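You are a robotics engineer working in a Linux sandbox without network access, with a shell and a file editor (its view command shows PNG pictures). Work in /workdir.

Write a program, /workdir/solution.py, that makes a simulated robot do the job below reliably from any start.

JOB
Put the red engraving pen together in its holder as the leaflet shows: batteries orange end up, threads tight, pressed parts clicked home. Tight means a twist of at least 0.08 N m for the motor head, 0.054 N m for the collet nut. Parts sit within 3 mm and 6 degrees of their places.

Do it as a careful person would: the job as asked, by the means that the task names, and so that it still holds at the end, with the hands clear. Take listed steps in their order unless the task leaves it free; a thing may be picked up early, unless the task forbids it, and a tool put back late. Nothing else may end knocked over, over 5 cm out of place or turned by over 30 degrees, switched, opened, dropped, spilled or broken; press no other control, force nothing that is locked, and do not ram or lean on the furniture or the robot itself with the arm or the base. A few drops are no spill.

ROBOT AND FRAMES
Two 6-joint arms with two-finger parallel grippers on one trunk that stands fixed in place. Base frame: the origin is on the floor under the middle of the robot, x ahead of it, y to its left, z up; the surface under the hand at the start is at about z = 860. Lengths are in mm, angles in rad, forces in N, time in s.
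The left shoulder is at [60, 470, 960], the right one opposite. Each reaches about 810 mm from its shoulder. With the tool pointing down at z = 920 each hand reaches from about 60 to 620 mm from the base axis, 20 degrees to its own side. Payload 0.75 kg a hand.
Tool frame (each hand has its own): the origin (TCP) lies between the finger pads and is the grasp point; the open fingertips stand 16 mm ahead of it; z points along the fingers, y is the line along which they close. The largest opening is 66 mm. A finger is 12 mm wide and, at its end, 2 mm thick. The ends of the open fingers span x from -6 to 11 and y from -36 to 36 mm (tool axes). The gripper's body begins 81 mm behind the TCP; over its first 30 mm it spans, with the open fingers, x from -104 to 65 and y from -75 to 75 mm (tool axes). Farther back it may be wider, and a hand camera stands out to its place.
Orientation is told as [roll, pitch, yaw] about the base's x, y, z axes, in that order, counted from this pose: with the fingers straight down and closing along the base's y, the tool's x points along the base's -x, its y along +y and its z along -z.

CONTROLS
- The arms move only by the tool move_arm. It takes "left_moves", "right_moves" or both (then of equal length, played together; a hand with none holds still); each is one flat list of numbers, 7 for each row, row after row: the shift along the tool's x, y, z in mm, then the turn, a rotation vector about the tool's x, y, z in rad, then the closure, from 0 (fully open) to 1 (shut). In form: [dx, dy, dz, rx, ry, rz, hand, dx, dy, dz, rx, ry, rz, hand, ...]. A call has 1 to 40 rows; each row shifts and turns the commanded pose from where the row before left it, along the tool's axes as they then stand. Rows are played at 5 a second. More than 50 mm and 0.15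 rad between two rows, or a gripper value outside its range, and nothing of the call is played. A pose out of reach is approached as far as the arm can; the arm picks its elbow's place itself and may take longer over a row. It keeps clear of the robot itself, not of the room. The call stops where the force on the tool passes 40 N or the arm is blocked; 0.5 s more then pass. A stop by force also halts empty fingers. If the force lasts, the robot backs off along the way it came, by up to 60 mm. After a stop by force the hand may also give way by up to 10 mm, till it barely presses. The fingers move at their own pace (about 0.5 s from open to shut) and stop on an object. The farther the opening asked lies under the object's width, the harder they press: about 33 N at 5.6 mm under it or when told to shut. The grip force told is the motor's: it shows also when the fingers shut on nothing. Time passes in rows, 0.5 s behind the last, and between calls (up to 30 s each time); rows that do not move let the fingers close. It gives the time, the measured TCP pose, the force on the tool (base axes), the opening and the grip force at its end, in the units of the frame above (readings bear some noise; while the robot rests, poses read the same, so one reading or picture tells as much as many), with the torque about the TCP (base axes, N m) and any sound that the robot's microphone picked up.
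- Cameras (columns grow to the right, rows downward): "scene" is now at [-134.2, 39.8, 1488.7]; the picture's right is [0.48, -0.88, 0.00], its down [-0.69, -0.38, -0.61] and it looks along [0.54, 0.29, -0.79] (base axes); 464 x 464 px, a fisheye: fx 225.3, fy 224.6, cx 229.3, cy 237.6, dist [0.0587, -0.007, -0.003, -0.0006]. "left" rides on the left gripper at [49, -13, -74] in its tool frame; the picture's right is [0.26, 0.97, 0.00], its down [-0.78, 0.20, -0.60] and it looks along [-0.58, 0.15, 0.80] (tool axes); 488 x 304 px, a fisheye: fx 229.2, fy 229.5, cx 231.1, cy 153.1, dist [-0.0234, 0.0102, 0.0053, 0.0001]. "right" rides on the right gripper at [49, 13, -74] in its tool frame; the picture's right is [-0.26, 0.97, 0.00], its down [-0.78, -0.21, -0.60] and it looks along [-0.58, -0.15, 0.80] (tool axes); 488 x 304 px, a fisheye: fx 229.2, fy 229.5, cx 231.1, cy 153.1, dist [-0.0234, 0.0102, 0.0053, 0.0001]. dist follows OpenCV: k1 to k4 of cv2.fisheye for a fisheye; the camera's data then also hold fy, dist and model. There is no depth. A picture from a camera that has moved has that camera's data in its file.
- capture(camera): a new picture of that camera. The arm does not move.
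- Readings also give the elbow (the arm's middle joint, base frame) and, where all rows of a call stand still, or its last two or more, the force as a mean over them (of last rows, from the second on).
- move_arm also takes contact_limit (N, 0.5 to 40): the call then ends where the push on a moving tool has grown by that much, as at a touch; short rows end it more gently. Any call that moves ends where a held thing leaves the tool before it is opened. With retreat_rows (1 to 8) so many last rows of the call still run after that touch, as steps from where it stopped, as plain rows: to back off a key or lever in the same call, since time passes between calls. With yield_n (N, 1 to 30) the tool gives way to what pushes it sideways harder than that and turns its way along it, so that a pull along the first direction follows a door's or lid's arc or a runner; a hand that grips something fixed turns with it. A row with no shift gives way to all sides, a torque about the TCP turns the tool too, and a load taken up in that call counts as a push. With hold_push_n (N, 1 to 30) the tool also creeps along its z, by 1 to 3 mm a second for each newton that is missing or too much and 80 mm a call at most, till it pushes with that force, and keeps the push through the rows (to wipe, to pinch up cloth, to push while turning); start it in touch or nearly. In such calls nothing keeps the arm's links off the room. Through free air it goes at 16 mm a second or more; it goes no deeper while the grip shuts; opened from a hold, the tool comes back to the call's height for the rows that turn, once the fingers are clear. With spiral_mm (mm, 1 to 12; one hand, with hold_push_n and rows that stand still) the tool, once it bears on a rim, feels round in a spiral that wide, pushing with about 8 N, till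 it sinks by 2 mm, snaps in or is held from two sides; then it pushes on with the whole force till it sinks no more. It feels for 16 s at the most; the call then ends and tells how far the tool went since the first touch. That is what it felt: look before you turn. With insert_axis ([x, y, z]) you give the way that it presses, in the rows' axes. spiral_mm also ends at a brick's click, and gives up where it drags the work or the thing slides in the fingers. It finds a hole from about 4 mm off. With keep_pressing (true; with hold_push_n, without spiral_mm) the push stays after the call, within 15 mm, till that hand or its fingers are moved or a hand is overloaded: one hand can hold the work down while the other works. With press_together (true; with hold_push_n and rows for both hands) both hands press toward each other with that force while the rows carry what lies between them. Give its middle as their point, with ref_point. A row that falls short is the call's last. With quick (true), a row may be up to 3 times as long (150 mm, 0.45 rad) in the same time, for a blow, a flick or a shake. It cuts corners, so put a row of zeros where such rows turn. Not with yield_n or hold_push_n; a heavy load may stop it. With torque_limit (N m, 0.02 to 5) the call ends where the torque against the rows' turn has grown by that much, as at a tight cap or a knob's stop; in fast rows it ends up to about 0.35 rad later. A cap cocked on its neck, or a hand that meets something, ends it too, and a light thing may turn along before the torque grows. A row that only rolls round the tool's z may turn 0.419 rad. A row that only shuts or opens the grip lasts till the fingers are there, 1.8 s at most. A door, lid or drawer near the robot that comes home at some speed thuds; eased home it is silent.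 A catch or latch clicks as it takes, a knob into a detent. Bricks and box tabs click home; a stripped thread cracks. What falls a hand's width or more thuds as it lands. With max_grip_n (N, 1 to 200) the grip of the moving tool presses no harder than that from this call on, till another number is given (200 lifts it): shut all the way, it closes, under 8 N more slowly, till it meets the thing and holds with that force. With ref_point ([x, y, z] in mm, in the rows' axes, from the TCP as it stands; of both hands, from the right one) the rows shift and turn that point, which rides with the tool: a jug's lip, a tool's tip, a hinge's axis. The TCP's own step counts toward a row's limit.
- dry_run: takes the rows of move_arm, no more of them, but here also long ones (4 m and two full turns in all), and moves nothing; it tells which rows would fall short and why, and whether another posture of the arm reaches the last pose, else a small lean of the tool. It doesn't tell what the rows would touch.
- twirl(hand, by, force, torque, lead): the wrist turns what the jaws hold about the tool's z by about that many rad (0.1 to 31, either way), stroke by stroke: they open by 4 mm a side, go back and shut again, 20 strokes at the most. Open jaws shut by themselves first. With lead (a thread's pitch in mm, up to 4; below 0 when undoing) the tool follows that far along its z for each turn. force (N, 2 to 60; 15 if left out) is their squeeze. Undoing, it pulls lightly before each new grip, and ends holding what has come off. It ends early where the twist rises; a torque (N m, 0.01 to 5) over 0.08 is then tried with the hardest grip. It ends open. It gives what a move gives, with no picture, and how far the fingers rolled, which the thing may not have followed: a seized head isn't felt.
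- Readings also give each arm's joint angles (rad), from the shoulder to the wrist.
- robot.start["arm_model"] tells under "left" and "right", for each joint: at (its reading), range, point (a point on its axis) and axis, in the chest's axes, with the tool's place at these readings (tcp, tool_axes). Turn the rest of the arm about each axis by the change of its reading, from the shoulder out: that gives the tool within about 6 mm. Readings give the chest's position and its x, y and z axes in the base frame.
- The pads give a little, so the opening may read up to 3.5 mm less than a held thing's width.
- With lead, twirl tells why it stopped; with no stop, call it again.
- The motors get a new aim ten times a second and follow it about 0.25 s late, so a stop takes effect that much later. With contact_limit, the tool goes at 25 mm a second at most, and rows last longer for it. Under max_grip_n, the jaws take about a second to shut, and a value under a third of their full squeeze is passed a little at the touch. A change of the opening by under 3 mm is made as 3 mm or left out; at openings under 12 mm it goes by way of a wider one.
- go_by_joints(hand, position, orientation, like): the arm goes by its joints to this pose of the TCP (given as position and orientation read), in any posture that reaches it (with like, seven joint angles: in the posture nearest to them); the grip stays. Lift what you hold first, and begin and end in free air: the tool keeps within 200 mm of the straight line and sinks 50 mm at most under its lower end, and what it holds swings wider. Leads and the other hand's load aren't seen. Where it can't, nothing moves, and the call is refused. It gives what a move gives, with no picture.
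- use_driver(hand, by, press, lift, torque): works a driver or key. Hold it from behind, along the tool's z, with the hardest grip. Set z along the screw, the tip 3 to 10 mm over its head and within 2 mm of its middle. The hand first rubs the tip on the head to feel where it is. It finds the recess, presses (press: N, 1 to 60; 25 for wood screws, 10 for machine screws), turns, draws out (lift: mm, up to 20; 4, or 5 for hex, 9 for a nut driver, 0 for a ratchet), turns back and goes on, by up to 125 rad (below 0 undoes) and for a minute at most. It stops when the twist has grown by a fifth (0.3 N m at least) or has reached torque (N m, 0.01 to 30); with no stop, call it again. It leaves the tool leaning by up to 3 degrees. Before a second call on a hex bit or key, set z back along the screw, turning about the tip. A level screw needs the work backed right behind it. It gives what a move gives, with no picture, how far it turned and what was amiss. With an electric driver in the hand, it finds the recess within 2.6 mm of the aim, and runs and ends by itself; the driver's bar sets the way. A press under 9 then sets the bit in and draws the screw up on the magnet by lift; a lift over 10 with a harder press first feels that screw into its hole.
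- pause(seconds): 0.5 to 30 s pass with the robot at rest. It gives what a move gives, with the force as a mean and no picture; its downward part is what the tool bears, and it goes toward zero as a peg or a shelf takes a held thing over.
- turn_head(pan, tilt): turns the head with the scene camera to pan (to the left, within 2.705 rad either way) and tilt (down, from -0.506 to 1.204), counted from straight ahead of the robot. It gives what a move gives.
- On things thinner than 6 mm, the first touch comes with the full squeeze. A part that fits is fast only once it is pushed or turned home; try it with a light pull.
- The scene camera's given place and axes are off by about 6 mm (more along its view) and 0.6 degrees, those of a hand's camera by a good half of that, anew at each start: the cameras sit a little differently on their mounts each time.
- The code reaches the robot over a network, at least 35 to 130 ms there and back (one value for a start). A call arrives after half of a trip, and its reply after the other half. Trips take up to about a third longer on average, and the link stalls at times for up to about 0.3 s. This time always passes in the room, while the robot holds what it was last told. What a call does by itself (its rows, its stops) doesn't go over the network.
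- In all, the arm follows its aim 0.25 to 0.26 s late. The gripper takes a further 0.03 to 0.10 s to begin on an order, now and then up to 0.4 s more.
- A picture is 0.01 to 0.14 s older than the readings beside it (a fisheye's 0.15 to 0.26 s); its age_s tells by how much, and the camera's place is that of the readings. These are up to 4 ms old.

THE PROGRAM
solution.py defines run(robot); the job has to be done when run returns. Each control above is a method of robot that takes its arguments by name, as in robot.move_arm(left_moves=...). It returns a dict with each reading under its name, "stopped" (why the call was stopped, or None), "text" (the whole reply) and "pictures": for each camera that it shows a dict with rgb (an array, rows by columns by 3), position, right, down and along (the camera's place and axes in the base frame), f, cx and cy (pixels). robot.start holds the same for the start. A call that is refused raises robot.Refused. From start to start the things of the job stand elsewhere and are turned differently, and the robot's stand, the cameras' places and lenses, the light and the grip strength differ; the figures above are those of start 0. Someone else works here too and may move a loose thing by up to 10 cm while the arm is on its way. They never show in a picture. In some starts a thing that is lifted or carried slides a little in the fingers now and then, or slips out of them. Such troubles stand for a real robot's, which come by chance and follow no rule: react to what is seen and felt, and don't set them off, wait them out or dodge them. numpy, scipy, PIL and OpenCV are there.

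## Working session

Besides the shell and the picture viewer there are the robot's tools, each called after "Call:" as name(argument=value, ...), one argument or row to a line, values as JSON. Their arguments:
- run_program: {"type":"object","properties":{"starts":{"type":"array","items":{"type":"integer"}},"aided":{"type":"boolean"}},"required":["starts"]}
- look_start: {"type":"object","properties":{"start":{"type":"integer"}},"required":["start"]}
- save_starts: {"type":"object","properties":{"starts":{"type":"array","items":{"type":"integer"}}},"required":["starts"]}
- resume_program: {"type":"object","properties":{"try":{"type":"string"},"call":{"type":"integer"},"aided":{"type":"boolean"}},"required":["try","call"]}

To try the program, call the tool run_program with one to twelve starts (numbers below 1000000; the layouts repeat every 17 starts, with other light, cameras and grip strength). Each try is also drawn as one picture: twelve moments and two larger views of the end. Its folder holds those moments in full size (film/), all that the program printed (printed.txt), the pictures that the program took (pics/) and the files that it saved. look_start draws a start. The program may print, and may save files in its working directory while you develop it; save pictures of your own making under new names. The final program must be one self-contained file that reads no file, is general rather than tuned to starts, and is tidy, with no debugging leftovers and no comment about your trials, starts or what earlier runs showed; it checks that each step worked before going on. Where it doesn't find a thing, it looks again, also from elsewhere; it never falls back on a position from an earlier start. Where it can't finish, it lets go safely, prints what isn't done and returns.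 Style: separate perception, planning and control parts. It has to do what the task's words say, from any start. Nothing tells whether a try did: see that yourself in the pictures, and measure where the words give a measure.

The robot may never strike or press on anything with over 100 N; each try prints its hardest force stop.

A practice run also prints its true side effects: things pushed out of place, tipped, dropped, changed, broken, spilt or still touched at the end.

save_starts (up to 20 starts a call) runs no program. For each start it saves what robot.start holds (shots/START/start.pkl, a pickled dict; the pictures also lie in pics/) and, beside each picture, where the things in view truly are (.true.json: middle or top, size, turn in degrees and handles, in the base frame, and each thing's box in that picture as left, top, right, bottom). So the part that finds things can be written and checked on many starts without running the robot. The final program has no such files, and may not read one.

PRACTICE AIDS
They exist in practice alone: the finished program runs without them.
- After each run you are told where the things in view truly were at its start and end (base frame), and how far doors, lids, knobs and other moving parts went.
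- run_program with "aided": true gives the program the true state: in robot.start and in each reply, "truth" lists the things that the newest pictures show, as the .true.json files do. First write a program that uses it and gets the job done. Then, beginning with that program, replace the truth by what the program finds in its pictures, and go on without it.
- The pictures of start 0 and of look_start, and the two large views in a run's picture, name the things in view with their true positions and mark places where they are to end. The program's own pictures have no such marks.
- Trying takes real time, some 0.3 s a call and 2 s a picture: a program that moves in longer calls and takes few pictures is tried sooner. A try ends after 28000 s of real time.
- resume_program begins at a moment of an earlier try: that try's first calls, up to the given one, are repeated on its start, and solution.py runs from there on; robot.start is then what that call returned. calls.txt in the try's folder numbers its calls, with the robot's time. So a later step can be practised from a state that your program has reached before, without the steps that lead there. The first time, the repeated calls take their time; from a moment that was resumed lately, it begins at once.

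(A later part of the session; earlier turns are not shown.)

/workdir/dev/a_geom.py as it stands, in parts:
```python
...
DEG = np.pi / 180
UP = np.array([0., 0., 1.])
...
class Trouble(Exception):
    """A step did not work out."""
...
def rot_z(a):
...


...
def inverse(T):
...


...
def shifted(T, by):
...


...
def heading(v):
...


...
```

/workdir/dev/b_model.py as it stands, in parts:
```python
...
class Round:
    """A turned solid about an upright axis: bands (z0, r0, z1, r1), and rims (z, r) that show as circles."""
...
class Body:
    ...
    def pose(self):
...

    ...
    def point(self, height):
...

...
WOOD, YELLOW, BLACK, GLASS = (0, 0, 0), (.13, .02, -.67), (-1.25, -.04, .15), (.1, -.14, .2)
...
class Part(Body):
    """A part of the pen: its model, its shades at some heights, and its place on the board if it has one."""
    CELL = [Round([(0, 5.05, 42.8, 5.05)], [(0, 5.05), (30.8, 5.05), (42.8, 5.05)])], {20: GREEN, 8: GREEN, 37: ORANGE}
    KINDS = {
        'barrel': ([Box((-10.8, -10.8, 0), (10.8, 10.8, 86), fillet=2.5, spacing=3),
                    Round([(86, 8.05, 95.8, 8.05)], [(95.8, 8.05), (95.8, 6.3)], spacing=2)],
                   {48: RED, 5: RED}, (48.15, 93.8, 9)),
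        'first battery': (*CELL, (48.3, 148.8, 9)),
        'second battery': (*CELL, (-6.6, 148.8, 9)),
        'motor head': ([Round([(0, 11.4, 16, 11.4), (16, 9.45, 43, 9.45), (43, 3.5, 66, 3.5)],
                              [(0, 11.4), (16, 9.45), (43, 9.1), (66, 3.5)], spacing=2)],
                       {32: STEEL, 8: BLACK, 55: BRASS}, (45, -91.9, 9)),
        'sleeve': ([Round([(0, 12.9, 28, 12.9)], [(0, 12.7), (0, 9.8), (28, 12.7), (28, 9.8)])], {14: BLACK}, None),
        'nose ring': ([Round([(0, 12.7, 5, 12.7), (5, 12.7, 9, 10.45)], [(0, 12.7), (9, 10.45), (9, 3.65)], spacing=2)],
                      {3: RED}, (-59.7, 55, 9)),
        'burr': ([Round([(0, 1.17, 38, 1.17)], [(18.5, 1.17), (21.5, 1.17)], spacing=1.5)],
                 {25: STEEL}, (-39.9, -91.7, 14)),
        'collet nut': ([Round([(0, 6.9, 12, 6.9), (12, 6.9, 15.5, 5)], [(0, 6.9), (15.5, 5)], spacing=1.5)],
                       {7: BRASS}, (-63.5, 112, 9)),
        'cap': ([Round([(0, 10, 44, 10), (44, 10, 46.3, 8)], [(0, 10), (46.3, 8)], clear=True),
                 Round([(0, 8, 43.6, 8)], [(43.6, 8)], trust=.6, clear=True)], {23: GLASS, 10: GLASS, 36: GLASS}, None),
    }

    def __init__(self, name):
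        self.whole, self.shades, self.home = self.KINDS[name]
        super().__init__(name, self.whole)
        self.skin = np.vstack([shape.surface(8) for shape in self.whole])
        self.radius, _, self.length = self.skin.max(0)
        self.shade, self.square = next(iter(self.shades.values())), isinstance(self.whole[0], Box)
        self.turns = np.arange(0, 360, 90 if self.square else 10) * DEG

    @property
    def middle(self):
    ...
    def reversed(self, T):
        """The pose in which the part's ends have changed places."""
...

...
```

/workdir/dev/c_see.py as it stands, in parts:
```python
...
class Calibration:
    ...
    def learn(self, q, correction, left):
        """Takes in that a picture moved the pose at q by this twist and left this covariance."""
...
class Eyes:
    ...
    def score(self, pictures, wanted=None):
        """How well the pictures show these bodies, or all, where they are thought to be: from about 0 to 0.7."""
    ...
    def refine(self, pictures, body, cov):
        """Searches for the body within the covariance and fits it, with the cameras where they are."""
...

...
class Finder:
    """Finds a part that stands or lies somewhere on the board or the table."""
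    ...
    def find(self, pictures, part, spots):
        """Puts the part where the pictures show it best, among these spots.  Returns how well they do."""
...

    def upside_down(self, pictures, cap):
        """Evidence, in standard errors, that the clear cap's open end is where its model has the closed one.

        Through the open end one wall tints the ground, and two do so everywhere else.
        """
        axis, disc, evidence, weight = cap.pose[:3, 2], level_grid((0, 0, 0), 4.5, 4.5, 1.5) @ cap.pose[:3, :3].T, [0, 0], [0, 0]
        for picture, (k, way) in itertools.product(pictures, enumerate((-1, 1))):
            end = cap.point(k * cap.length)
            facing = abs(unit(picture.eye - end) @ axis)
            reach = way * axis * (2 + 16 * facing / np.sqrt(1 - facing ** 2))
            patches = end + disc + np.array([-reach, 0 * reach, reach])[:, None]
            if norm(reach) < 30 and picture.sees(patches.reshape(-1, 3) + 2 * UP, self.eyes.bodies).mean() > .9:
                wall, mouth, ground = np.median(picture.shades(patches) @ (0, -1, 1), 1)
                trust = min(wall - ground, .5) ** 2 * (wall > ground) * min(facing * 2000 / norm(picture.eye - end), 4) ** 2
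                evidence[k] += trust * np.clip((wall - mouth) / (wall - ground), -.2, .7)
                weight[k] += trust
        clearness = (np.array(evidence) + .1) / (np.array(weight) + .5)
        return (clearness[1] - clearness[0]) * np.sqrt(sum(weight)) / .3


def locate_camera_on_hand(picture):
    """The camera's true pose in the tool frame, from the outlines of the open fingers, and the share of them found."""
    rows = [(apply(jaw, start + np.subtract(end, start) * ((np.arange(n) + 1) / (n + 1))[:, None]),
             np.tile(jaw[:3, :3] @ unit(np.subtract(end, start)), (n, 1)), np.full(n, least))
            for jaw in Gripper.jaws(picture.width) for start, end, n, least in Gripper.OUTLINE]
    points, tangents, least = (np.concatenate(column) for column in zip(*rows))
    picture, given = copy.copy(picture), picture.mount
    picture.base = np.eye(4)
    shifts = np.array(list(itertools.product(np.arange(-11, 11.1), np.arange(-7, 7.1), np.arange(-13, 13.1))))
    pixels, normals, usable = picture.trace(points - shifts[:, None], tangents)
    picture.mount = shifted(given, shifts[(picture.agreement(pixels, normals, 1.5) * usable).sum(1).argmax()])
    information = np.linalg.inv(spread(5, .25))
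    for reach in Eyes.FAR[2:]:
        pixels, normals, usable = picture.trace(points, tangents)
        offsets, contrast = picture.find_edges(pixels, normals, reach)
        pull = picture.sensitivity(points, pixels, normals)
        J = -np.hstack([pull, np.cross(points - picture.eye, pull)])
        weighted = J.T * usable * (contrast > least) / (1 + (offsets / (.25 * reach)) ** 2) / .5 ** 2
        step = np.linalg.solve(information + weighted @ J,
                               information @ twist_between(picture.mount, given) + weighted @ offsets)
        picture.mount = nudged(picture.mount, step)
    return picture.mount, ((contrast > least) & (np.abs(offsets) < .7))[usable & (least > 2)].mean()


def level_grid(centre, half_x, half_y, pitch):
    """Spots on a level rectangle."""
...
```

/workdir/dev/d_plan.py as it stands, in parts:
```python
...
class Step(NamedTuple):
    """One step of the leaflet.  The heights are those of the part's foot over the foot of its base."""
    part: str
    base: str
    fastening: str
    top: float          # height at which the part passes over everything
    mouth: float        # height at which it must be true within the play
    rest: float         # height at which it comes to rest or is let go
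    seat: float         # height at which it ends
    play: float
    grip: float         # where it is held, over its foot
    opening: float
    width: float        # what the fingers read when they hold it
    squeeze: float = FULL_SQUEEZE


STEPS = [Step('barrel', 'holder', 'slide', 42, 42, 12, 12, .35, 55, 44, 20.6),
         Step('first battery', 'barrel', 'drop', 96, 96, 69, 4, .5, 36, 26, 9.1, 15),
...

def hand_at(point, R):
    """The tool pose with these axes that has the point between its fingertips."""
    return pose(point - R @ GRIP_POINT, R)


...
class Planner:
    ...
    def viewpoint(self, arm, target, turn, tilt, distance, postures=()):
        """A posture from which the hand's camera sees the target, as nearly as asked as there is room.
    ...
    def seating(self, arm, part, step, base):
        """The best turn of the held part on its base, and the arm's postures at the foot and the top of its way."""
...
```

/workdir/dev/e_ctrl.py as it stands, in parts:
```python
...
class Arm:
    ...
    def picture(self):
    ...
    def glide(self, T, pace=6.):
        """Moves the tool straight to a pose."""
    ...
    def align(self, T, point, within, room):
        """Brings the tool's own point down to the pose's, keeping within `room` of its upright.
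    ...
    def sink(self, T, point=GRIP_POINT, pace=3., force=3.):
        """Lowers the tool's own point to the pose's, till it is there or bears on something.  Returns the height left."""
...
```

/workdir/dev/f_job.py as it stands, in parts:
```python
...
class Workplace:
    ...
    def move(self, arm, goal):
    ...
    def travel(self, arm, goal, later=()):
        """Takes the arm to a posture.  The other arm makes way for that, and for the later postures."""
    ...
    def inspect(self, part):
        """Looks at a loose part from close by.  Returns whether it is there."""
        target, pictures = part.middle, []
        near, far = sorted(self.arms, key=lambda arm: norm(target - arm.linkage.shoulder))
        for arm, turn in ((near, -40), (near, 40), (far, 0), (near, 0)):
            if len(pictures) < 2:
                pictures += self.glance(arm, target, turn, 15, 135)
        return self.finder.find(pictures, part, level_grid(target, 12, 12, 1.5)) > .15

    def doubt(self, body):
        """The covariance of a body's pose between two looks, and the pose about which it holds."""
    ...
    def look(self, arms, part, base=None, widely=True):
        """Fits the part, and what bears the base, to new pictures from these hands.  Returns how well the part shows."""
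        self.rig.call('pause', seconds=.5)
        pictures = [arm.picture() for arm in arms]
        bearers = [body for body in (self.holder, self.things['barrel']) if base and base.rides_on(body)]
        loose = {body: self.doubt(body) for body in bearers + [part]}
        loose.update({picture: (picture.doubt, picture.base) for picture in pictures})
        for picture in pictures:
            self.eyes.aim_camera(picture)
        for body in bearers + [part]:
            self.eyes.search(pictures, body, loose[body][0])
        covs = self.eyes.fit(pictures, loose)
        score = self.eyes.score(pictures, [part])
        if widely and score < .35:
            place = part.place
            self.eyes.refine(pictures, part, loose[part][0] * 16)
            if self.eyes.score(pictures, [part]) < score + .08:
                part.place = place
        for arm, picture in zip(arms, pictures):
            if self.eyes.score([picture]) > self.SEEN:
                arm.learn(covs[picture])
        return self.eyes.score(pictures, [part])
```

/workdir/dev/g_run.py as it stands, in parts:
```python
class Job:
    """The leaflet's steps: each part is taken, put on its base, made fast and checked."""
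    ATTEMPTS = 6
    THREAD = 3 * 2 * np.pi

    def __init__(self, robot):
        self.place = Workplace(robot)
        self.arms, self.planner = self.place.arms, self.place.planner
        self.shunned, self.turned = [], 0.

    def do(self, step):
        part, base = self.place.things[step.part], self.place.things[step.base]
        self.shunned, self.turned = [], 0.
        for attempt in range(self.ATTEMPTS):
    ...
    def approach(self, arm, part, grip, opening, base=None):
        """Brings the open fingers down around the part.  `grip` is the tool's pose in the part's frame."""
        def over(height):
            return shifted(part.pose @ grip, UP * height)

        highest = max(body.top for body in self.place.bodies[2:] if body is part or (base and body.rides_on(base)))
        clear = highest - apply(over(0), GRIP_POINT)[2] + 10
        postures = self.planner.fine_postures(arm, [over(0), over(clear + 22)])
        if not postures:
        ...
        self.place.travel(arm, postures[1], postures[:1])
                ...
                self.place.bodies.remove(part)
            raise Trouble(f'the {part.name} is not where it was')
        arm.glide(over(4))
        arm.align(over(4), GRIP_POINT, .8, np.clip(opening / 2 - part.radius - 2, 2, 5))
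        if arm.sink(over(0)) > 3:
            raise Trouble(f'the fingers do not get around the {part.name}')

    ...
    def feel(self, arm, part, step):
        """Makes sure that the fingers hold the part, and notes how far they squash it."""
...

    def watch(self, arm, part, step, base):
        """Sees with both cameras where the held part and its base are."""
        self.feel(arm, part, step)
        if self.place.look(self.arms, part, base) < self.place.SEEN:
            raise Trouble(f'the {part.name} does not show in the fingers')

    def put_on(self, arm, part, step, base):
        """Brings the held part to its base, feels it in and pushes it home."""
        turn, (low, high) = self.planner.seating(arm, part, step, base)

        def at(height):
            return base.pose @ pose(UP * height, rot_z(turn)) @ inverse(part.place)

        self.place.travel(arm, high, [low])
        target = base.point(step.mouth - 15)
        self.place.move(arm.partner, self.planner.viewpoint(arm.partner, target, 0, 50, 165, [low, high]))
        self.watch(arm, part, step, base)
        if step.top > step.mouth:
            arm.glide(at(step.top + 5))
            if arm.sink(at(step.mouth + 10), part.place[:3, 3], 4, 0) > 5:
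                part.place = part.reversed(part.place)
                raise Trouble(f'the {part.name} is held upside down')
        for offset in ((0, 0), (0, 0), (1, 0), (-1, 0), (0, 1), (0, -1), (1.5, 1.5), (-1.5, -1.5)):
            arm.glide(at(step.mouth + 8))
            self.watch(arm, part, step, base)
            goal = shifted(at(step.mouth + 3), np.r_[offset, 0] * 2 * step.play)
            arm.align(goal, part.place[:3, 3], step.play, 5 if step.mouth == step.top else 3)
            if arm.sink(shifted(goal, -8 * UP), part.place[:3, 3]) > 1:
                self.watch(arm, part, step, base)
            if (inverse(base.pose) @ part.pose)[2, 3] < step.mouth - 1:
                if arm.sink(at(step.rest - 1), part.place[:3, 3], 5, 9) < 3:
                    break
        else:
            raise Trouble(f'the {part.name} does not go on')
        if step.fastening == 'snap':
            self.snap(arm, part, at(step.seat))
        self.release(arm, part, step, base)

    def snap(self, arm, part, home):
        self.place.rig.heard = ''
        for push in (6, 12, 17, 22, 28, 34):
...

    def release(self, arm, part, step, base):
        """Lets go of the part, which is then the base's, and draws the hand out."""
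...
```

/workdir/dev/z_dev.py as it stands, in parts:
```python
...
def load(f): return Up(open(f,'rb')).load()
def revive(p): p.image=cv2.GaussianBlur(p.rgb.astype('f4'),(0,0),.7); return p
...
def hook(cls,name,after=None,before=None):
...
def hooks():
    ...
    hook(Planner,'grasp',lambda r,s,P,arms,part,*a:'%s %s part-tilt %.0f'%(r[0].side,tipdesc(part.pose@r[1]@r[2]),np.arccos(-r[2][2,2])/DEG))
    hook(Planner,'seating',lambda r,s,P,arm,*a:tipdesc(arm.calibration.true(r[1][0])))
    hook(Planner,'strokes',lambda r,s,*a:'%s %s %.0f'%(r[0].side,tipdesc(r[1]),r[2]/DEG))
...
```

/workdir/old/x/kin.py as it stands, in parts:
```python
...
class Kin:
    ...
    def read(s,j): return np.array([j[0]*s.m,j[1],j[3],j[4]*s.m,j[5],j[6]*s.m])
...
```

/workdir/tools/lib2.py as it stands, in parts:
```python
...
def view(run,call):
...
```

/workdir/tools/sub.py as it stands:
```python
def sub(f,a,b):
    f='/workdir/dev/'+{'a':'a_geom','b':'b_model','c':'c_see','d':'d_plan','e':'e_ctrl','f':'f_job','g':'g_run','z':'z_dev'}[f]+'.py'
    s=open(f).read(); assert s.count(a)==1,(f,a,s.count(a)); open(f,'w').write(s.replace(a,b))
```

View /workdir/tmp/a.png

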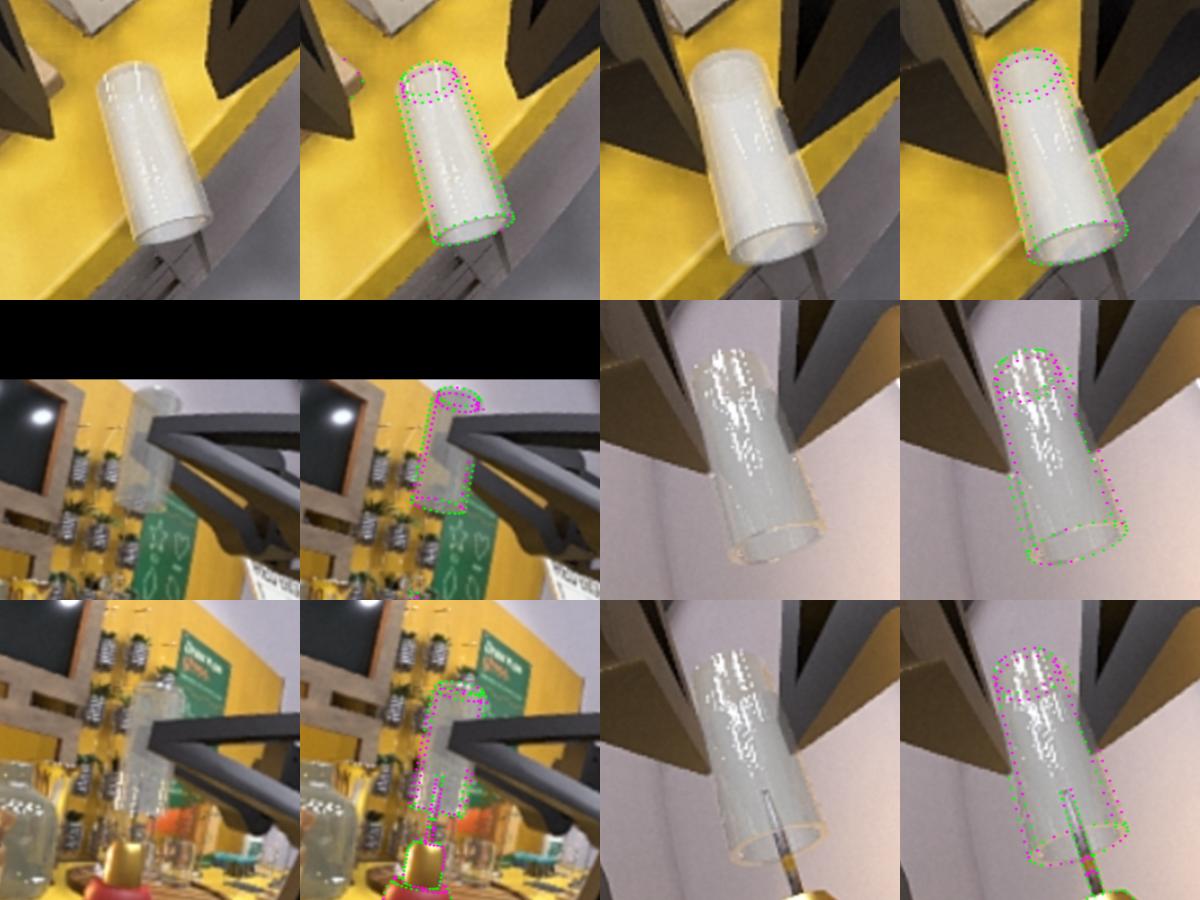

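```bash
cd /workdir && cat > tmp/t1.py <<'EOF'
exec(open('/workdir/tools/lib2.py').read())
data=[]
for k in (38,55):
    J,last=load('/workdir/runs/045_start%d/close.pkl'%k); data.append((J.place.eyes,[revive(p) for p in last['cap']]))
for c in (862,870): data.append(view(49,c)[:2])
models={'now':Part.KINDS['cap'][0],
 'rim':[Round([(0,10,44,10),(44,10,46.3,8)],[(0,10),(46.3,8)],clear=True),Round([(0,8,43.6,8)],[(0,8),(43.6,8)],trust=1,clear=True)],
 'rim2':[Round([(0,10,44,10),(44,10,46.3,8)],[(0,10)],clear=True),Round([(0,8,43.6,8)],[(0,8),(43.6,8)],trust=1,clear=True)]}
for E,P in data:
    cap=[b for b in E.bodies if b.name=='cap'][0]; T=cap.place
    for name,m in models.items():
        cap.shapes=m; out=[]
        for pics in [P]+([[p] for p in P] if len(P)>1 else []):
            s=[]
            for start in (T,cap.reversed(T)):
                cap.place=start; E.refine(pics,cap,Finder.doubt(cap)/4); s.append(E.score(pics,[cap]))
            out.append('%.2f/%.2f'%tuple(s))
        print(name,*out,end='  | ')
    print()
EOF
OMP_NUM_THREADS=1 python tmp/t1.py
```

```text
now 0.40/0.37 0.54/0.49 0.39/0.33  | rim 0.37/0.34 0.50/0.45 0.35/0.28  | rim2 0.37/0.34 0.52/0.50 0.33/0.29  | 
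now 0.43/0.39 0.52/0.46 0.39/0.34  | rim 0.38/0.35 0.46/0.41 0.33/0.30  | rim2 0.40/0.37 0.48/0.45 0.34/0.31  | 
now 0.50/0.45  | rim 0.46/0.40  | rim2 0.48/0.41  | 
now 0.48/0.45  | rim 0.45/0.38  | rim2 0.48/0.41  | 
```

```bash
cd /workdir && PYTHONPATH=tools python - <<'EOF'
from sub import sub
s=open('dev/c_see.py').read()
a=s.index("    def upside_down"); b=s.index("def locate_camera_on_hand")
s=s[:a]+'''    def orient(self, pictures, part):
        """Weighs whether the part's ends are the other way round, and turns its model if so.  Returns whether it did."""
        fits = []
        for part.place in (part.place, part.reversed(part.place)):
            self.eyes.refine(pictures, part, self.doubt(part) / 4)
            fits.append((self.eyes.score(pictures, [part]), part.place))
        lead = part.lead + (fits[0][0] - fits[1][0]) * len(pictures)
        part.place, part.lead = fits[int(lead < 0)][1], abs(lead)
        return lead < 0


'''+s[b:]
open('dev/c_see.py','w').write(s)
sub('b',"Round([(0, 8, 43.6, 8)], [(43.6, 8)], trust=.6, clear=True)]","Round([(0, 8, 43.6, 8)], [(0, 8), (43.6, 8)], clear=True)]")
sub('b','''    """A part of the pen: its model, its shades at some heights, and its place on the board if it has one."""
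''','''    """A part of the pen: its model, its shades at some heights, and its place on the board if it has one.

    `lead` tells by how much all that was seen favours the way round that it is thought to be.
    """
''')
sub('b','''        self.turns = np.arange(0, 360, 90 if self.square else 10) * DEG
''','''        self.turns = np.arange(0, 360, 90 if self.square else 10) * DEG
        self.clear, self.lead = self.shade is GLASS, 0.
''')
sub('f','''        return self.finder.find(pictures, part, level_grid(target, 12, 12, 1.5)) > .15
''','''        if self.finder.find(pictures, part, level_grid(target, 12, 12, 1.5)) < .15:
            return False
        if part.clear:
            part.lead = 0.
            self.finder.orient(pictures, part)
        return True
''')
sub('f','''        for arm, picture in zip(arms, pictures):
            if self.eyes.score([picture]) > self.SEEN:
                arm.learn(covs[picture])
''','''        for picture in pictures if self.eyes.score(pictures) > self.SEEN else ():
            picture.arm.learn(covs[picture])
''')
sub('g','''            raise Trouble(f'the {part.name} is not where it was')
''','''            raise Trouble(f'the {part.name} is not where it was')
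        if part.clear and self.place.finder.orient([arm.latest], part):
            raise Trouble(f'the {part.name} lies the other way round')
''')
s=open('dev/g_run.py').read()
a=s.index("    def watch"); b=s.index("    def snap")
s=s[:a]+'''    def watch(self, arm, part, step, base):
        """Sees with both cameras where the held part and its base are."""
        self.feel(arm, part, step)
        if self.place.look(self.arms, part, base) < self.place.SEEN / 2:
            raise Trouble(f'the {part.name} does not show in the fingers')

    def put_on(self, arm, part, step, base):
        """Brings the held part to its base, feels it in and pushes it home."""
        turn, (low, high) = self.planner.seating(arm, part, step, base)

        def at(height):
            return base.pose @ pose(UP * height, rot_z(turn)) @ inverse(part.place)

        self.place.travel(arm, high, [low])
        target = base.point(step.mouths[0] - 15)
        self.place.move(arm.partner, self.planner.viewpoint(arm.partner, target, 0, 50, 165, [low, high]))
        self.watch(arm, part, step, base)
        for mouth, depth in zip(step.mouths, [*np.add(step.mouths[1:], 10), step.rest - 1]):
            if not any(self.enter(arm, part, step, base, at, mouth, depth, offset) for offset in self.OFFSETS):
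                raise Trouble(f'the {part.name} does not go on')
        if step.fastening == 'snap':
            self.snap(arm, part, at(step.seat))
        self.release(arm, part, step, base)

    def enter(self, arm, part, step, base, at, mouth, depth, offset):
        """Tries once to get the part through a narrow place and on down to the depth.  Returns whether it got there."""
        arm.glide(at(mouth + 8))
        self.watch(arm, part, step, base)
        goal = shifted(at(mouth + 3), np.r_[offset, 0] * step.play)
        arm.align(goal, part.place[:3, 3], step.play, 5 if mouth == step.top else 2.5)
        if arm.sink(shifted(goal, -8 * UP), part.place[:3, 3]) > 1:
            self.watch(arm, part, step, base)
        if (inverse(base.pose) @ part.pose)[2, 3] < mouth - 1:
            return arm.sink(at(depth), part.place[:3, 3], 5, 9 if depth < step.rest else 3) < 3
        if part.clear:
            part.place, part.lead = part.reversed(part.place), 1.
            raise Trouble(f'the {part.name} is held with its shut end down')
        return False

'''+s[b:]
open('dev/g_run.py','w').write(s)
sub('g',"    THREAD = 3 * 2 * np.pi\n","    THREAD = 3 * 2 * np.pi\n    OFFSETS = ((0, 0), (0, 0), (0, 0), (2, 0), (-2, 0), (0, 2), (0, -2), (3, 3), (-3, -3))\n")
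s=open('dev/d_plan.py').read()
a=s.index("STEPS = ["); b=s.index("def hand_at")
s=s[:a]+'''STEPS = [Step('barrel', 'holder', 'slide', 42, [42], 12, 12, .35, 55, 44, 20.6),
         Step('first battery', 'barrel', 'drop', 96, [96], 69, 4, .5, 36, 26, 9.1, 15),
         Step('second battery', 'barrel', 'drop', 96, [96], 69, 48, .5, 36, 26, 9.1, 15),
         Step('motor head', 'barrel', 'thread', 96, [96], 91.4, 86.4, .4, 32, 34, 17.5),
         Step('sleeve', 'motor head', 'slide', 66, [43], 16, 16, .4, 16, 40, 22, 1),
         Step('nose ring', 'motor head', 'snap', 66, [66], 45.6, 44, .35, 6.2, 40, 24.1),
         Step('burr', 'motor head', 'slide', 66, [66], 55.6, 55.6, .3, 27, 20, 1.),
         Step('collet nut', 'motor head', 'thread', 93.6, [93.6, 66], 55.6, 53.3, .4, 8, 28, 12.5),
         Step('cap', 'motor head', 'snap', 93.6, [93.6], 54.2, 52.7, .6, 28, 38, 18.5)]


'''+s[b:]
open('dev/d_plan.py','w').write(s)
sub('d',"    mouth: float        # height at which it must be true within the play\n","    mouths: list        # heights at which it must be true within the play\n")
sub('z',"    hook(Planner,'seating'","    hook(Finder,'orient',lambda r,s,F,pics,p:'%s lead %.2f->%.2f h%.0f'%('SWAP' if r else 'keep',s,p.lead,heading(p.pose[:3,2])/DEG),lambda F,pics,p:p.lead)\n    hook(Planner,'seating'")
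EOF
echo "LIMIT[0]=4" > dev/dev.py; ./mk dev
```

```text
(no output)
```

Call:
run_program(
  starts=[51,59],
  aided=true,
)

```text
start 51: the program ran to its end; ended at 1417 s after 824 calls; force stops 0; side effects: none; picture: runs/050_start51/film.png
truly, at the start (base frame, mm): battery barrel middle [383.0, 134.0, 917.0], turned -90.0 degrees; battery middle [383.0, 189.0, 891.0], turned -90.0 degrees; battery middle [328.0, 189.0, 891.0], turned -90.0 degrees; rubber grip sleeve middle [441.0, -130.0, 874.0], turned 178.0 degrees; motor head middle [380.0, -52.0, 902.0], turned -90.0 degrees; nose ring middle [275.0, 95.0, 873.0], turned -90.0 degrees; collet nut middle [271.0, 152.0, 877.0], turned -90.0 degrees; clear guard cap middle [248.0, -95.0, 879.0], turned -172.0 degrees; assembly holder middle [355.0, 40.0, 890.0], turned -90.0 degrees; pen parts board middle [335.0, 40.0, 872.0], turned -90.0 degrees; engraving pen leaflet middle [320.0, -372.0, 993.0], turned -91.0 degrees; heart stencil middle [530.0, -135.0, 860.0], turned -94.0 degrees; diamond stencil middle [535.0, 0.0, 860.0], turned -88.0 degrees; polishing cloth middle [335.0, 346.0, 861.0], its own corners [[236.0, 453.0, 861.0], [225.0, 259.0, 861.0], [422.0, 246.0, 862.0], [433.0, 440.0, 862.0]], 100% lying open; leaf stencil middle [530.0, 135.0, 860.0], turned -92.0 degrees; star stencil middle [535.0, -270.0, 860.0], turned -87.0 degrees
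truly, at the end (base frame, mm): battery barrel middle [370.0, -145.0, 880.0], turned -90.0 degrees; rubber grip sleeve middle [349.0, -80.0, 881.0], turned 18.0 degrees; motor head middle [348.0, -78.0, 881.0], turned 17.0 degrees; nose ring middle [344.0, -63.0, 882.0], turned -143.0 degrees; collet nut middle [340.0, -50.0, 882.0], turned 14.0 degrees; clear guard cap middle [335.0, -36.0, 882.0], turned -160.0 degrees; engraving pen leaflet middle [320.0, -372.0, 993.0], turned -91.0 degrees; polishing cloth middle [335.0, 346.0, 861.0], its own corners [[236.0, 453.0, 861.0], [225.0, 259.0, 861.0], [422.0, 246.0, 862.0], [433.0, 440.0, 862.0]], 100% lying open; silver polish tin lid middle [505.0, 350.0, 879.0], turned -90.0 degrees; pen parts board middle [335.0, 40.0, 872.0], turned -90.0 degrees; silver polish tin middle [505.0, 350.0, 870.0], turned -90.0 degrees; assembly holder middle [355.0, 40.0, 890.0], turned -91.0 degrees; star stencil middle [535.0, -270.0, 860.0], turned -87.0 degrees; slate coaster middle [518.0, -440.0, 862.0], turned -92.0 degrees; leaf stencil middle [530.0, 135.0, 860.0], turned -92.0 degrees; heart stencil middle [530.0, -135.0, 860.0], turned -94.0 degrees
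truly, parts that move: top left drawer unit drawer slides from 0 (shut) to 475 (open) mm: 0 at the start, 0 to 0 on the way, 0 at the end; second left drawer unit drawer slides from 0 (shut) to 475 (open) mm: 0 at the start, 0 to 0 on the way, 0 at the end

start 59: the program ran to its end; ended at 462 s after 267 calls; force stops 1, the hardest at 40 N; side effects: ek barrel is still touched; picture: runs/050_start59/film.png
truly, at the start (base frame, mm): battery barrel middle [483.0, 34.0, 917.0], turned -90.0 degrees; battery middle [483.0, 89.0, 891.0], turned -90.0 degrees; battery middle [428.0, 89.0, 891.0], turned -90.0 degrees; rubber grip sleeve middle [403.0, -260.0, 873.0], turned 178.0 degrees; motor head middle [480.0, -152.0, 902.0], turned -90.0 degrees; nose ring middle [375.0, -5.0, 873.0], turned -90.0 degrees; collet nut middle [371.0, 52.0, 877.0], turned -90.0 degrees; clear guard cap middle [325.0, -193.0, 874.0], turned -140.0 degrees; pen parts board middle [435.0, -60.0, 872.0], turned -90.0 degrees; assembly holder middle [455.0, -60.0, 890.0], turned -90.0 degrees; engraving pen leaflet middle [448.0, -496.0, 993.0], turned -90.0 degrees; polishing cloth middle [435.0, 246.0, 861.0], its own corners [[336.0, 353.0, 861.0], [325.0, 159.0, 861.0], [522.0, 146.0, 862.0], [533.0, 340.0, 862.0]], 100% lying open; heart stencil middle [630.0, -235.0, 860.0], turned -94.0 degrees; star stencil middle [635.0, -370.0, 860.0], turned -87.0 degrees; diamond stencil middle [635.0, -100.0, 860.0], turned -88.0 degrees; leaf stencil middle [630.0, 35.0, 860.0], turned -92.0 degrees
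truly, at the end (base frame, mm): battery barrel middle [223.0, 317.0, 1065.0], turned -136.0 degrees; battery middle [483.0, 89.0, 891.0], turned -90.0 degrees; battery middle [429.0, 89.0, 891.0], turned -90.0 degrees; rubber grip sleeve middle [403.0, -260.0, 873.0], turned 178.0 degrees; motor head middle [481.0, -152.0, 902.0], turned -90.0 degrees; nose ring middle [376.0, -6.0, 873.0], turned -90.0 degrees; yellow-banded burr middle [396.0, -153.0, 893.0], turned -90.0 degrees; clear guard cap middle [325.0, -193.0, 874.0], turned -141.0 degrees; polishing cloth middle [435.0, 246.0, 861.0], its own corners [[336.0, 353.0, 861.0], [325.0, 159.0, 861.0], [522.0, 146.0, 862.0], [533.0, 340.0, 862.0]], 100% lying open; engraving pen leaflet middle [448.0, -496.0, 993.0], turned -90.0 degrees; assembly holder middle [456.0, -61.0, 890.0], turned -90.0 degrees; pen parts board middle [436.0, -60.0, 872.0], turned -90.0 degrees; silver polish tin lid middle [624.0, 257.0, 879.0], turned -101.0 degrees; silver polish tin middle [624.0, 257.0, 870.0], turned -101.0 degrees
truly, parts that move: top left drawer unit drawer slides from 0 (shut) to 475 (open) mm: 0 at the start, 0 to 0 on the way, 0 at the end; second left drawer unit drawer slides from 0 (shut) to 475 (open) mm: 0 at the start, 0 to 0 on the way, 0 at the end
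```

```bash
cd /workdir && cat > ps <<'EOF'
#!/bin/sh
# ps RUN_start [width]: short summary of a log
./pr $1 ${2:-150} | grep -E 'STEP|TROUBLE|REFUSED|!\[|orient|END|Error|Not done|BAD|NO VIEW|grasp|find ' | sed 's/; nothing moved//'
EOF
chmod +x ps; ./ps 50_51; echo; ./pr 50_59 170 | sed -n '/STEP 0/,$p' | head -50
```

```text
25-25 find sleeve 0.30 edge 0.33 rel[106. -170.9 14. ] t0 h-131 cpu12
29-29 find sleeve 0.51 edge 0.59 rel[106.9 -170.9 13.5] t1 h93
29-29 find cap 0.20 edge 0.13 rel[-88.7 -134.2 19. ] t90 h12 cpu10
33-33 find cap 0.25 edge 0.24 rel[-86.5 -134. 17.9] t90 h8
33-33 orient SWAP lead 0.00->0.01 h-173
== STEP 0 barrel call 33 t=83 real 103
33-33 grasp left t45 h-89 part-tilt 45
== STEP 1 first battery call 76 t=138 real 156
76-76 grasp left t35 h-59 part-tilt 35
== STEP 2 second battery call 122 t=205 real 214
122-122 grasp left t35 h-69 part-tilt 35
== STEP 3 motor head call 161 t=252 real 266
161-161 grasp right t45 h11 part-tilt 45
== STEP 4 sleeve call 296 t=501 real 555
296-296 grasp right t46 h-50 part-tilt 45
 TROUBLE 311 feel the sleeve is not in the fingers
327-327 find sleeve 0.38 edge 0.37 rel[103.5 -170.9 14. ] t0 h-131 cpu8
333-333 find sleeve 0.53 edge 0.62 rel[104.1 -171.5 13.2] t1 h-65
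333-333 grasp right t44 h-50 part-tilt 45
== STEP 5 nose ring call 376 t=640 real 707
376-376 grasp left t25 h-59 part-tilt 25
 ![425 move_arm] heard: snap
== STEP 6 burr call 432 t=715 real 782
432-432 grasp left t45 h-39 part-tilt 45
== STEP 7 collet nut call 481 t=784 real 841
481-481 grasp left t25 h-59 part-tilt 25
== STEP 8 cap call 630 t=1057 real 1131
630-630 grasp right t44 h8f part-tilt 45
636-636 orient SWAP lead 0.01->0.02 h8
 TROUBLE 636 approach the cap lies the other way round
638-638 grasp right t12 h-49 part-tilt 95
645-645 orient keep lead 0.02->0.07 h8
 REFUSED 655 go_by_joints it found no way there
 ![680 move_arm] heard: snap
 TROUBLE 686 snap the cap does not click home
701-701 grasp right t12 h115 part-tilt 85
 TROUBLE 706 approach the cap is not where it was
708-712 glance l BAD 0.24 d265 t5 h-56
712-714 glance l BAD 0.27 d221 t25 h-27
714-717 glance r BAD 0.30 d267 t5 h63
717-719 glance r BAD 0.31 d225 t25 h32
719-719 find cap 0.00 edge 0.00 rel[324.4 -31.3 882.1] t73 h115
719-723 glance l BAD 0.26 d266 t6 h-69
725-728 glance r BAD 0.21 d264 t6 h22
730-730 find cap 0.13 edge 0.19 rel[149.8 -18.8 10. ] t90 h120 cpu6
730-732 glance l BAD 0.15 d169 t15 h-88
732-736 glance l BAD 0.24 d308 t15 h-19 cpu5
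736-740 glance r BAD 0.32 d263 t16 h40
740-744 glance l BAD 0.15 d169 t15 h-88
744-744 find cap 0.00 edge 0.00 rel[149.8 -18.8 10. ] t90 h120
744-747 glance l BAD 0.25 d253 t6 h-44
755-755 find cap 0.11 edge 0.14 rel[176.7 -86.6 10. ] t90 h0 cpu12
755-757 glance r BAD 0.27 d300 t35 h3
757-760 glance r BAD 0.27 d305 t5 h5 cpu3
760-765 glance l BAD 0.16 d162 t15 h-58 cpu4
765-770 glance r BAD 0.26 d304 t4 h6 cpu6
770-770 find cap 0.00 edge 0.00 rel[176.7 -86.6 10. ] t90 h0
770-774 glance l BAD 0.28 d266 t14 h-49
774-776 glance l BAD 0.24 d304 t26 h-21
776-780 glance r BAD 0.31 d264 t5 h55
780-783 glance r BAD 0.25 d263 t36 h22
783-783 find cap 0.10 edge 0.10 rel[161.7 -88.9 10. ] t90 h180 cpu12
783-785 glance r BAD 0.24 d300 t25 h4
785-788 glance r BAD 0.29 d306 t6 h1 cpu3
788-794 glance l BAD 0.17 d150 t14 h-65 cpu6
794-800 glance r BAD 0.29 d306 t5 h5 cpu7
800-800 find cap 0.00 edge 0.00 rel[161.7 -88.9 10. ] t90 h180
802-804 glance l BAD 0.17 d222 t25 h-37
807-809 glance r BAD 0.28 d223 t25 h42
809-809 find cap 0.17 edge 0.20 rel[1.8 -77.5 19. ] t90 h108 cpu13
809-811 glance r BAD 0.22 d166 t16 h19
811-813 glance r BAD 0.17 d166 t15 h24
813-817 glance l BAD 0.26 d226 t25 h-61
817-821 glance r BAD 0.22 d170 t15 h17
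821-821 find cap 0.00 edge 0.00 rel[1.8 -77.5 19. ] t90 h108
 TROUBLE 821 search the cap is not to be found
Not done, since the cap is not to be found: cap
END calls 823 t=1417 real 1505

== STEP 0 barrel call 71 t=166 real 194
71-71 grasp left t45 h1 part-tilt 45
 ![72 go_by_joints] stops so far: 1, the hardest at 40 N
 ![73 move_arm] stops so far: 1, the hardest at 40 N
 ![74 move_arm] stops so far: 1, the hardest at 40 N
 ![75 pause] stops so far: 1, the hardest at 40 N
74-76 look barrel 0.67 l:0.55/0.67[2.3 1.5 1. ] mv0.7/0.4
 ![77 move_arm] stops so far: 1, the hardest at 40 N
 ![78 move_arm] stops so far: 1, the hardest at 40 N
 ![79 move_arm] stops so far: 1, the hardest at 40 N
77-79 align [0.4 0.4 -1.1]
 ![80 move_arm] stops so far: 1, the hardest at 40 N
 ![81 move_arm] stops so far: 1, the hardest at 40 N
79-81 sink [0.1 0.1 -0.5]
 ![82 move_arm] stops so far: 1, the hardest at 40 N
81-82 set_width width 20.9
 ![83 pause] stops so far: 1, the hardest at 40 N
82-84 look barrel 0.57 l:0.58/0.57[-0.1 -0.2 -0.5] mv1.0/1.6
 ![85 move_arm] stops so far: 1, the hardest at 40 N
85-85 seating t47 h-90
 ![86 go_by_joints] stops so far: 1, the hardest at 40 N
 ![87 go_by_joints] stops so far: 1, the hardest at 40 N
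 ![88 go_by_joints] stops so far: 1, the hardest at 40 N
 ![89 go_by_joints] stops so far: 1, the hardest at 40 N
 ![90 pause] stops so far: 1, the hardest at 40 N
89-92 look barrel 0.46 l:0.34/0.45[-2.5 0.1 0.2] r:0.49/0.47[-0.7 -0.6 2.3] mv2.0/1.9 rel[-1.6 2.7 71.8] lean2.1
 ![93 move_arm] stops so far: 1, the hardest at 40 N
 ![94 pause] stops so far: 1, the hardest at 40 N
93-96 look barrel 0.40 l:0.37/0.41[-0.5 -0.1 -2.4] r:0.45/0.39[0. 0.1 0.1] mv0.7/0.5 rel[0.3 0.1 48.5] lean0.3
 ![97 move_arm] stops so far: 1, the hardest at 40 N
 ![98 move_arm] stops so far: 1, the hardest at 40 N
 ![99 move_arm] stops so far: 1, the hardest at 40 N
96-99 align [-0.1 -0. -0.2]
 ![100 move_arm] stops so far: 1, the hardest at 40 N
 ![101 move_arm] stops so far: 1, the hardest at 40 N
 ![102 move_arm] stops so far: 1, the hardest at 40 N
 ![103 move_arm] stops so far: 1, the hardest at 40 N
 ![104 move_arm] stops so far: 1, the hardest at 40 N
99-104 sink [0.8 0.1 0.5]
 ![105 move_arm] stops so far: 1, the hardest at 40 N
 ![106 move_arm] stops so far: 1, the hardest at 40 N
 ![107 move_arm] stops so far: 1, the hardest at 40 N
 ![108 move_arm] stops so far: 1, the hardest at 40 N
 ![109 move_arm] stops so far: 1, the hardest at 40 N
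 ![110 move_arm] stops so far: 1, the hardest at 40 N
 ![111 move_arm] stops so far: 1, the hardest at 40 N
104-111 sink [-0.3 0.9 -10.3]
 ![112 move_arm] stops so far: 1, the hardest at 40 N
 ![113 pause] stops so far: 1, the hardest at 40 N
112-115 look barrel 0.38 l:0.41/0.40[0.3 -0. 0.4] r:0.46/0.36[-0.1 0.3 0.1] mv0.9/0.5 rel[-0.3 0.7 44.2] lean1.0
```

```bash
cd /workdir && PYTHONPATH=tools python - <<'EOF'
from sub import sub
sub('z',"'picture','truth'))]","'picture','truth','stops so far'))]")
EOF
./pr 50_59 170 | grep -v 'move_arm\] stops so\|\] stops so far' > tmp/l; sed -n '1,/STEP 0/p' tmp/l | cut -c1-200; sed -n '/112-115/,$p' tmp/l | head -60; ./pr 50_51 170 | sed -n '/STEP 4/,/TROUBLE/p'
```

```text
0-0 find_furniture [429.1 -60.6] [454.2 -490.4] cpu5
1-3 glance l ok 0.60 d267 t18 h-47
3-5 glance l ok 0.57 d224 t25 h-72
5-7 glance l ok 0.61 d224 t26 h-26
7-9 glance l ok 0.61 d265 t25 h-61
9-11 glance l ok 0.58 d223 t36 h-62
12-14 glance r ok 0.57 d269 t16 h41
14-16 glance r ok 0.58 d223 t36 h19
16-19 glance r ok 0.54 d222 t25 h74
19-22 glance r ok 0.52 d261 t6 h37
22-24 glance r ok 0.56 d221 t25 h4
24-24 find sleeve 0.28 edge 0.36 rel[-31.8 -199.7 12.9] t90 h84 cpu10
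24-26 glance r ok 0.51 d191 t15 h-7
26-29 glance r ok 0.35 d261 t15 h72
29-29 find sleeve 0.00 edge 0.31 rel[-31.8 -199.7 12.9] t90 h84
29-31 glance l ok 0.61 d265 t25 h-62
31-33 glance l ok 0.60 d227 t35 h-43
33-36 glance r ok 0.52 d262 t5 h34
36-38 glance r ok 0.55 d222 t25 h4
38-38 find sleeve 0.14 edge 0.13 rel[164.9 276.1 12.9] t90 h-168 cpu12
38-40 glance l BAD 0.07 d137 t15 h-63
40-42 glance l BAD 0.13 d143 t15 h12
42-45 glance r ok 0.54 d304 t36 h43
45-47 glance l BAD 0.07 d133 t14 h-25
47-47 find sleeve 0.20 edge 0.25 rel[153.8 274.7 12.2] t92 h-60
47-47 find cap 0.18 edge 0.20 rel[152. -61.3 10. ] t90 h96 cpu16
 TROUBLE 48 travel the right arm stopped short: stopped (right hand): the force on the tool passed its limit at 40 N (the readings are from after the stop); the commanded
47-48 glance NO VIEW (-40, 15, 135)
48-51 glance r BAD 0.32 d171 t5 h35
51-55 glance l ok 0.48 d306 t25 h-39
55-57 glance r BAD 0.30 d170 t5 h35
57-57 find cap 0.07 edge 0.18 rel[152.4 -63.7 10. ] t88 h-95
57-59 glance l ok 0.55 d265 t26 h-62
59-61 glance l ok 0.56 d226 t35 h-44
61-65 glance r ok 0.54 d259 t5 h29
65-67 glance r ok 0.55 d222 t25 h3
67-67 find cap 0.20 edge 0.16 rel[-108.7 -131.5 10. ] t90 h168 cpu18
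67-69 glance r ok 0.43 d133 t6 h9
69-71 glance r ok 0.33 d163 t15 h85
71-71 find cap 0.25 edge 0.24 rel[-103.8 -132.7 10. ] t88 h-14
71-71 orient keep lead 0.00->0.05 h-14
== STEP 0 barrel call 71 t=166 real 194
112-115 look barrel 0.38 l:0.41/0.40[0.3 -0. 0.4] r:0.46/0.36[-0.1 0.3 0.1] mv0.9/0.5 rel[-0.3 0.7 44.2] lean1.0
115-119 align [-0.5 -0.1 -1.6]
119-124 sink [0.2 -0.5 0.6]
124-134 sink [-0.3 0.9 -9.6]
135-138 look barrel 0.38 l:0.41/0.39[-0. 0.2 0.7] r:0.47/0.37[0.2 -0.2 -0.1] mv0.2/0.2 rel[-0.4 0.3 47.7] lean0.5
138-146 align [0. -0.6 -0.3]
146-151 sink [0.5 -0.8 4.8]
151-159 sink [-0.2 0.5 -9.7]
160-163 look barrel 0.37 l:0.37/0.39[-0.4 0.3 1.3] r:0.44/0.35[-0.4 0.3 0. ] mv0.9/0.6 rel[0.3 -0.8 49.5] lean0.3
163-171 align [-2.1 0.7 -6.2]
171-173 sink [-2.1 1.2 -14.1]
173-176 look barrel 0.41 l:0.37/0.42[0.2 -0.1 0.1] r:0.45/0.40[-0.2 0.1 0.2] mv0.5/0.3 rel[2.9 -1. 51.6] lean1.1
177-180 look barrel 0.41 l:0.38/0.43[0.2 -0. -0.3] r:0.45/0.39[0. -0.1 -0. ] mv0.1/0.2 rel[3.4 -1.9 51.6] lean0.6
180-188 align [-0. 2.7 -4.4]
188-190 sink [-0.4 4.2 -12. ]
190-193 look barrel 0.36 l:0.35/0.39[-0.1 -0.6 -0. ] r:0.44/0.32[0. 0. -0.1] mv14.1/14.1 rel[-0.5 9.4 50.4] lean13.3
194-197 look barrel 0.36 l:0.34/0.35[-0.4 -0.4 -0.2] r:0.45/0.37[-0. -0. -0.] mv4.4/4.7 rel[-0.2 6.1 50.2] lean5.3
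197-205 align [1.1 1.6 -2.2]
205-207 sink [1. 3.2 -10. ]
207-210 look barrel 0.41 l:0.27/0.26[0.4 0. -0.7] r:0.51/0.53[-0.1 -0.1 0.1] mv13.7/12.2 rel[-1.6 10.4 42.1] lean11.5
211-214 look barrel 0.39 l:0.46/0.44[-4.4 -2.7 1.4] r:0.47/0.34[0.1 0. -0. ] mv4.0/7.0 rel[-4.3 3.9 42.6] lean6.1
214-222 align [0.2 0.2 1.6]
222-224 sink [0. 0.7 -6.3]
224-227 look barrel 0.39 l:0.37/0.37[0.3 2.5 -0.4] r:0.47/0.41[-0.5 0.2 0. ] mv9.8/9.8 rel[-1.8 11. 42.3] lean9.7
228-231 look barrel 0.41 l:0.35/0.35[1.1 1.2 0.6] r:0.49/0.45[-0.1 -0. -0. ] mv8.4/7.8 rel[-0.5 12.5 41.8] lean8.6
231-239 align [1.2 -0.4 4.1]
239-241 sink [-0.2 2. -4. ]
241-244 look barrel 0.43 l:0.34/0.35[0.3 -0. 0.6] r:0.49/0.48[-0.1 0.1 -0. ] mv0.9/0.4 rel[1.6 -0.1 41.6] lean0.3
245-248 look barrel 0.40 l:0.34/0.35[0.3 0.2 0. ] r:0.47/0.43[0.2 0.1 -0.1] mv0.3/0.2 rel[0.2 0.7 41.7] lean1.3
 ![249 move_arm] the left wrist leant on something, up to 10 N | stops so far: 1, the hardest at 40 N
 ![250 move_arm] the left wrist leant on something, up to 8 N | stops so far: 1, the hardest at 40 N
 ![251 move_arm] the left wrist leant on something, up to 6 N | stops so far: 1, the hardest at 40 N
 ![252 move_arm] the left wrist leant on something, up to 6 N | stops so far: 1, the hardest at 40 N
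 ![253 move_arm] the left wrist leant on something, up to 6 N | stops so far: 1, the hardest at 40 N
 ![254 move_arm] the left wrist leant on something, up to 6 N | stops so far: 1, the hardest at 40 N
 ![255 move_arm] the left wrist leant on something, up to 4 N | stops so far: 1, the hardest at 40 N
 ![256 move_arm] the left wrist leant on something, up to 4 N | stops so far: 1, the hardest at 40 N
248-256 align [-0. 0.1 2.6]
 ![257 move_arm] the left wrist leant on something, up to 5 N | stops so far: 1, the hardest at 40 N
 ![258 move_arm] the left wrist leant on something, up to 6 N | stops so far: 1, the hardest at 40 N
 ![259 move_arm] the left wrist leant on something, up to 7 N | stops so far: 1, the hardest at 40 N
256-259 sink [-2.1 -0.6 -4.5]
 ![260 pause] the left wrist leant on something, up to 6 N | stops so far: 1, the hardest at 40 N
259-262 look barrel 0.43 l:0.34/0.35[0.2 -0.2 0. ] r:0.46/0.47[0.1 0.2 0. ] mv0.1/0.1 rel[0.9 -0.8 41.4] lean0.3
 TROUBLE 262 put_on the barrel does not go on
 ![263 move_arm] the left wrist leant on something, up to 5 N | stops so far: 1, the hardest at 40 N
 TROUBLE 264 put_down there is nowhere to put the barrel down
Not done, since there is nowhere to put the barrel down: barrel, first battery, second battery, motor head, sleeve, nose ring, burr, collet nut, cap
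END calls 267 t=462 real 599
 
== STEP 4 sleeve call 296 t=501 real 555
296-296 grasp right t46 h-50 part-tilt 45
302-304 look sleeve 0.60 r:0.56/0.60[-0.2 -0.6 -0. ] mv1.2/0.3
305-308 align [-0.1 -0.1 -0.4]
308-310 sink [0.4 0.6 0.5]
310-311 set_width width 30.1
 TROUBLE 311 feel the sleeve is not in the fingers
```

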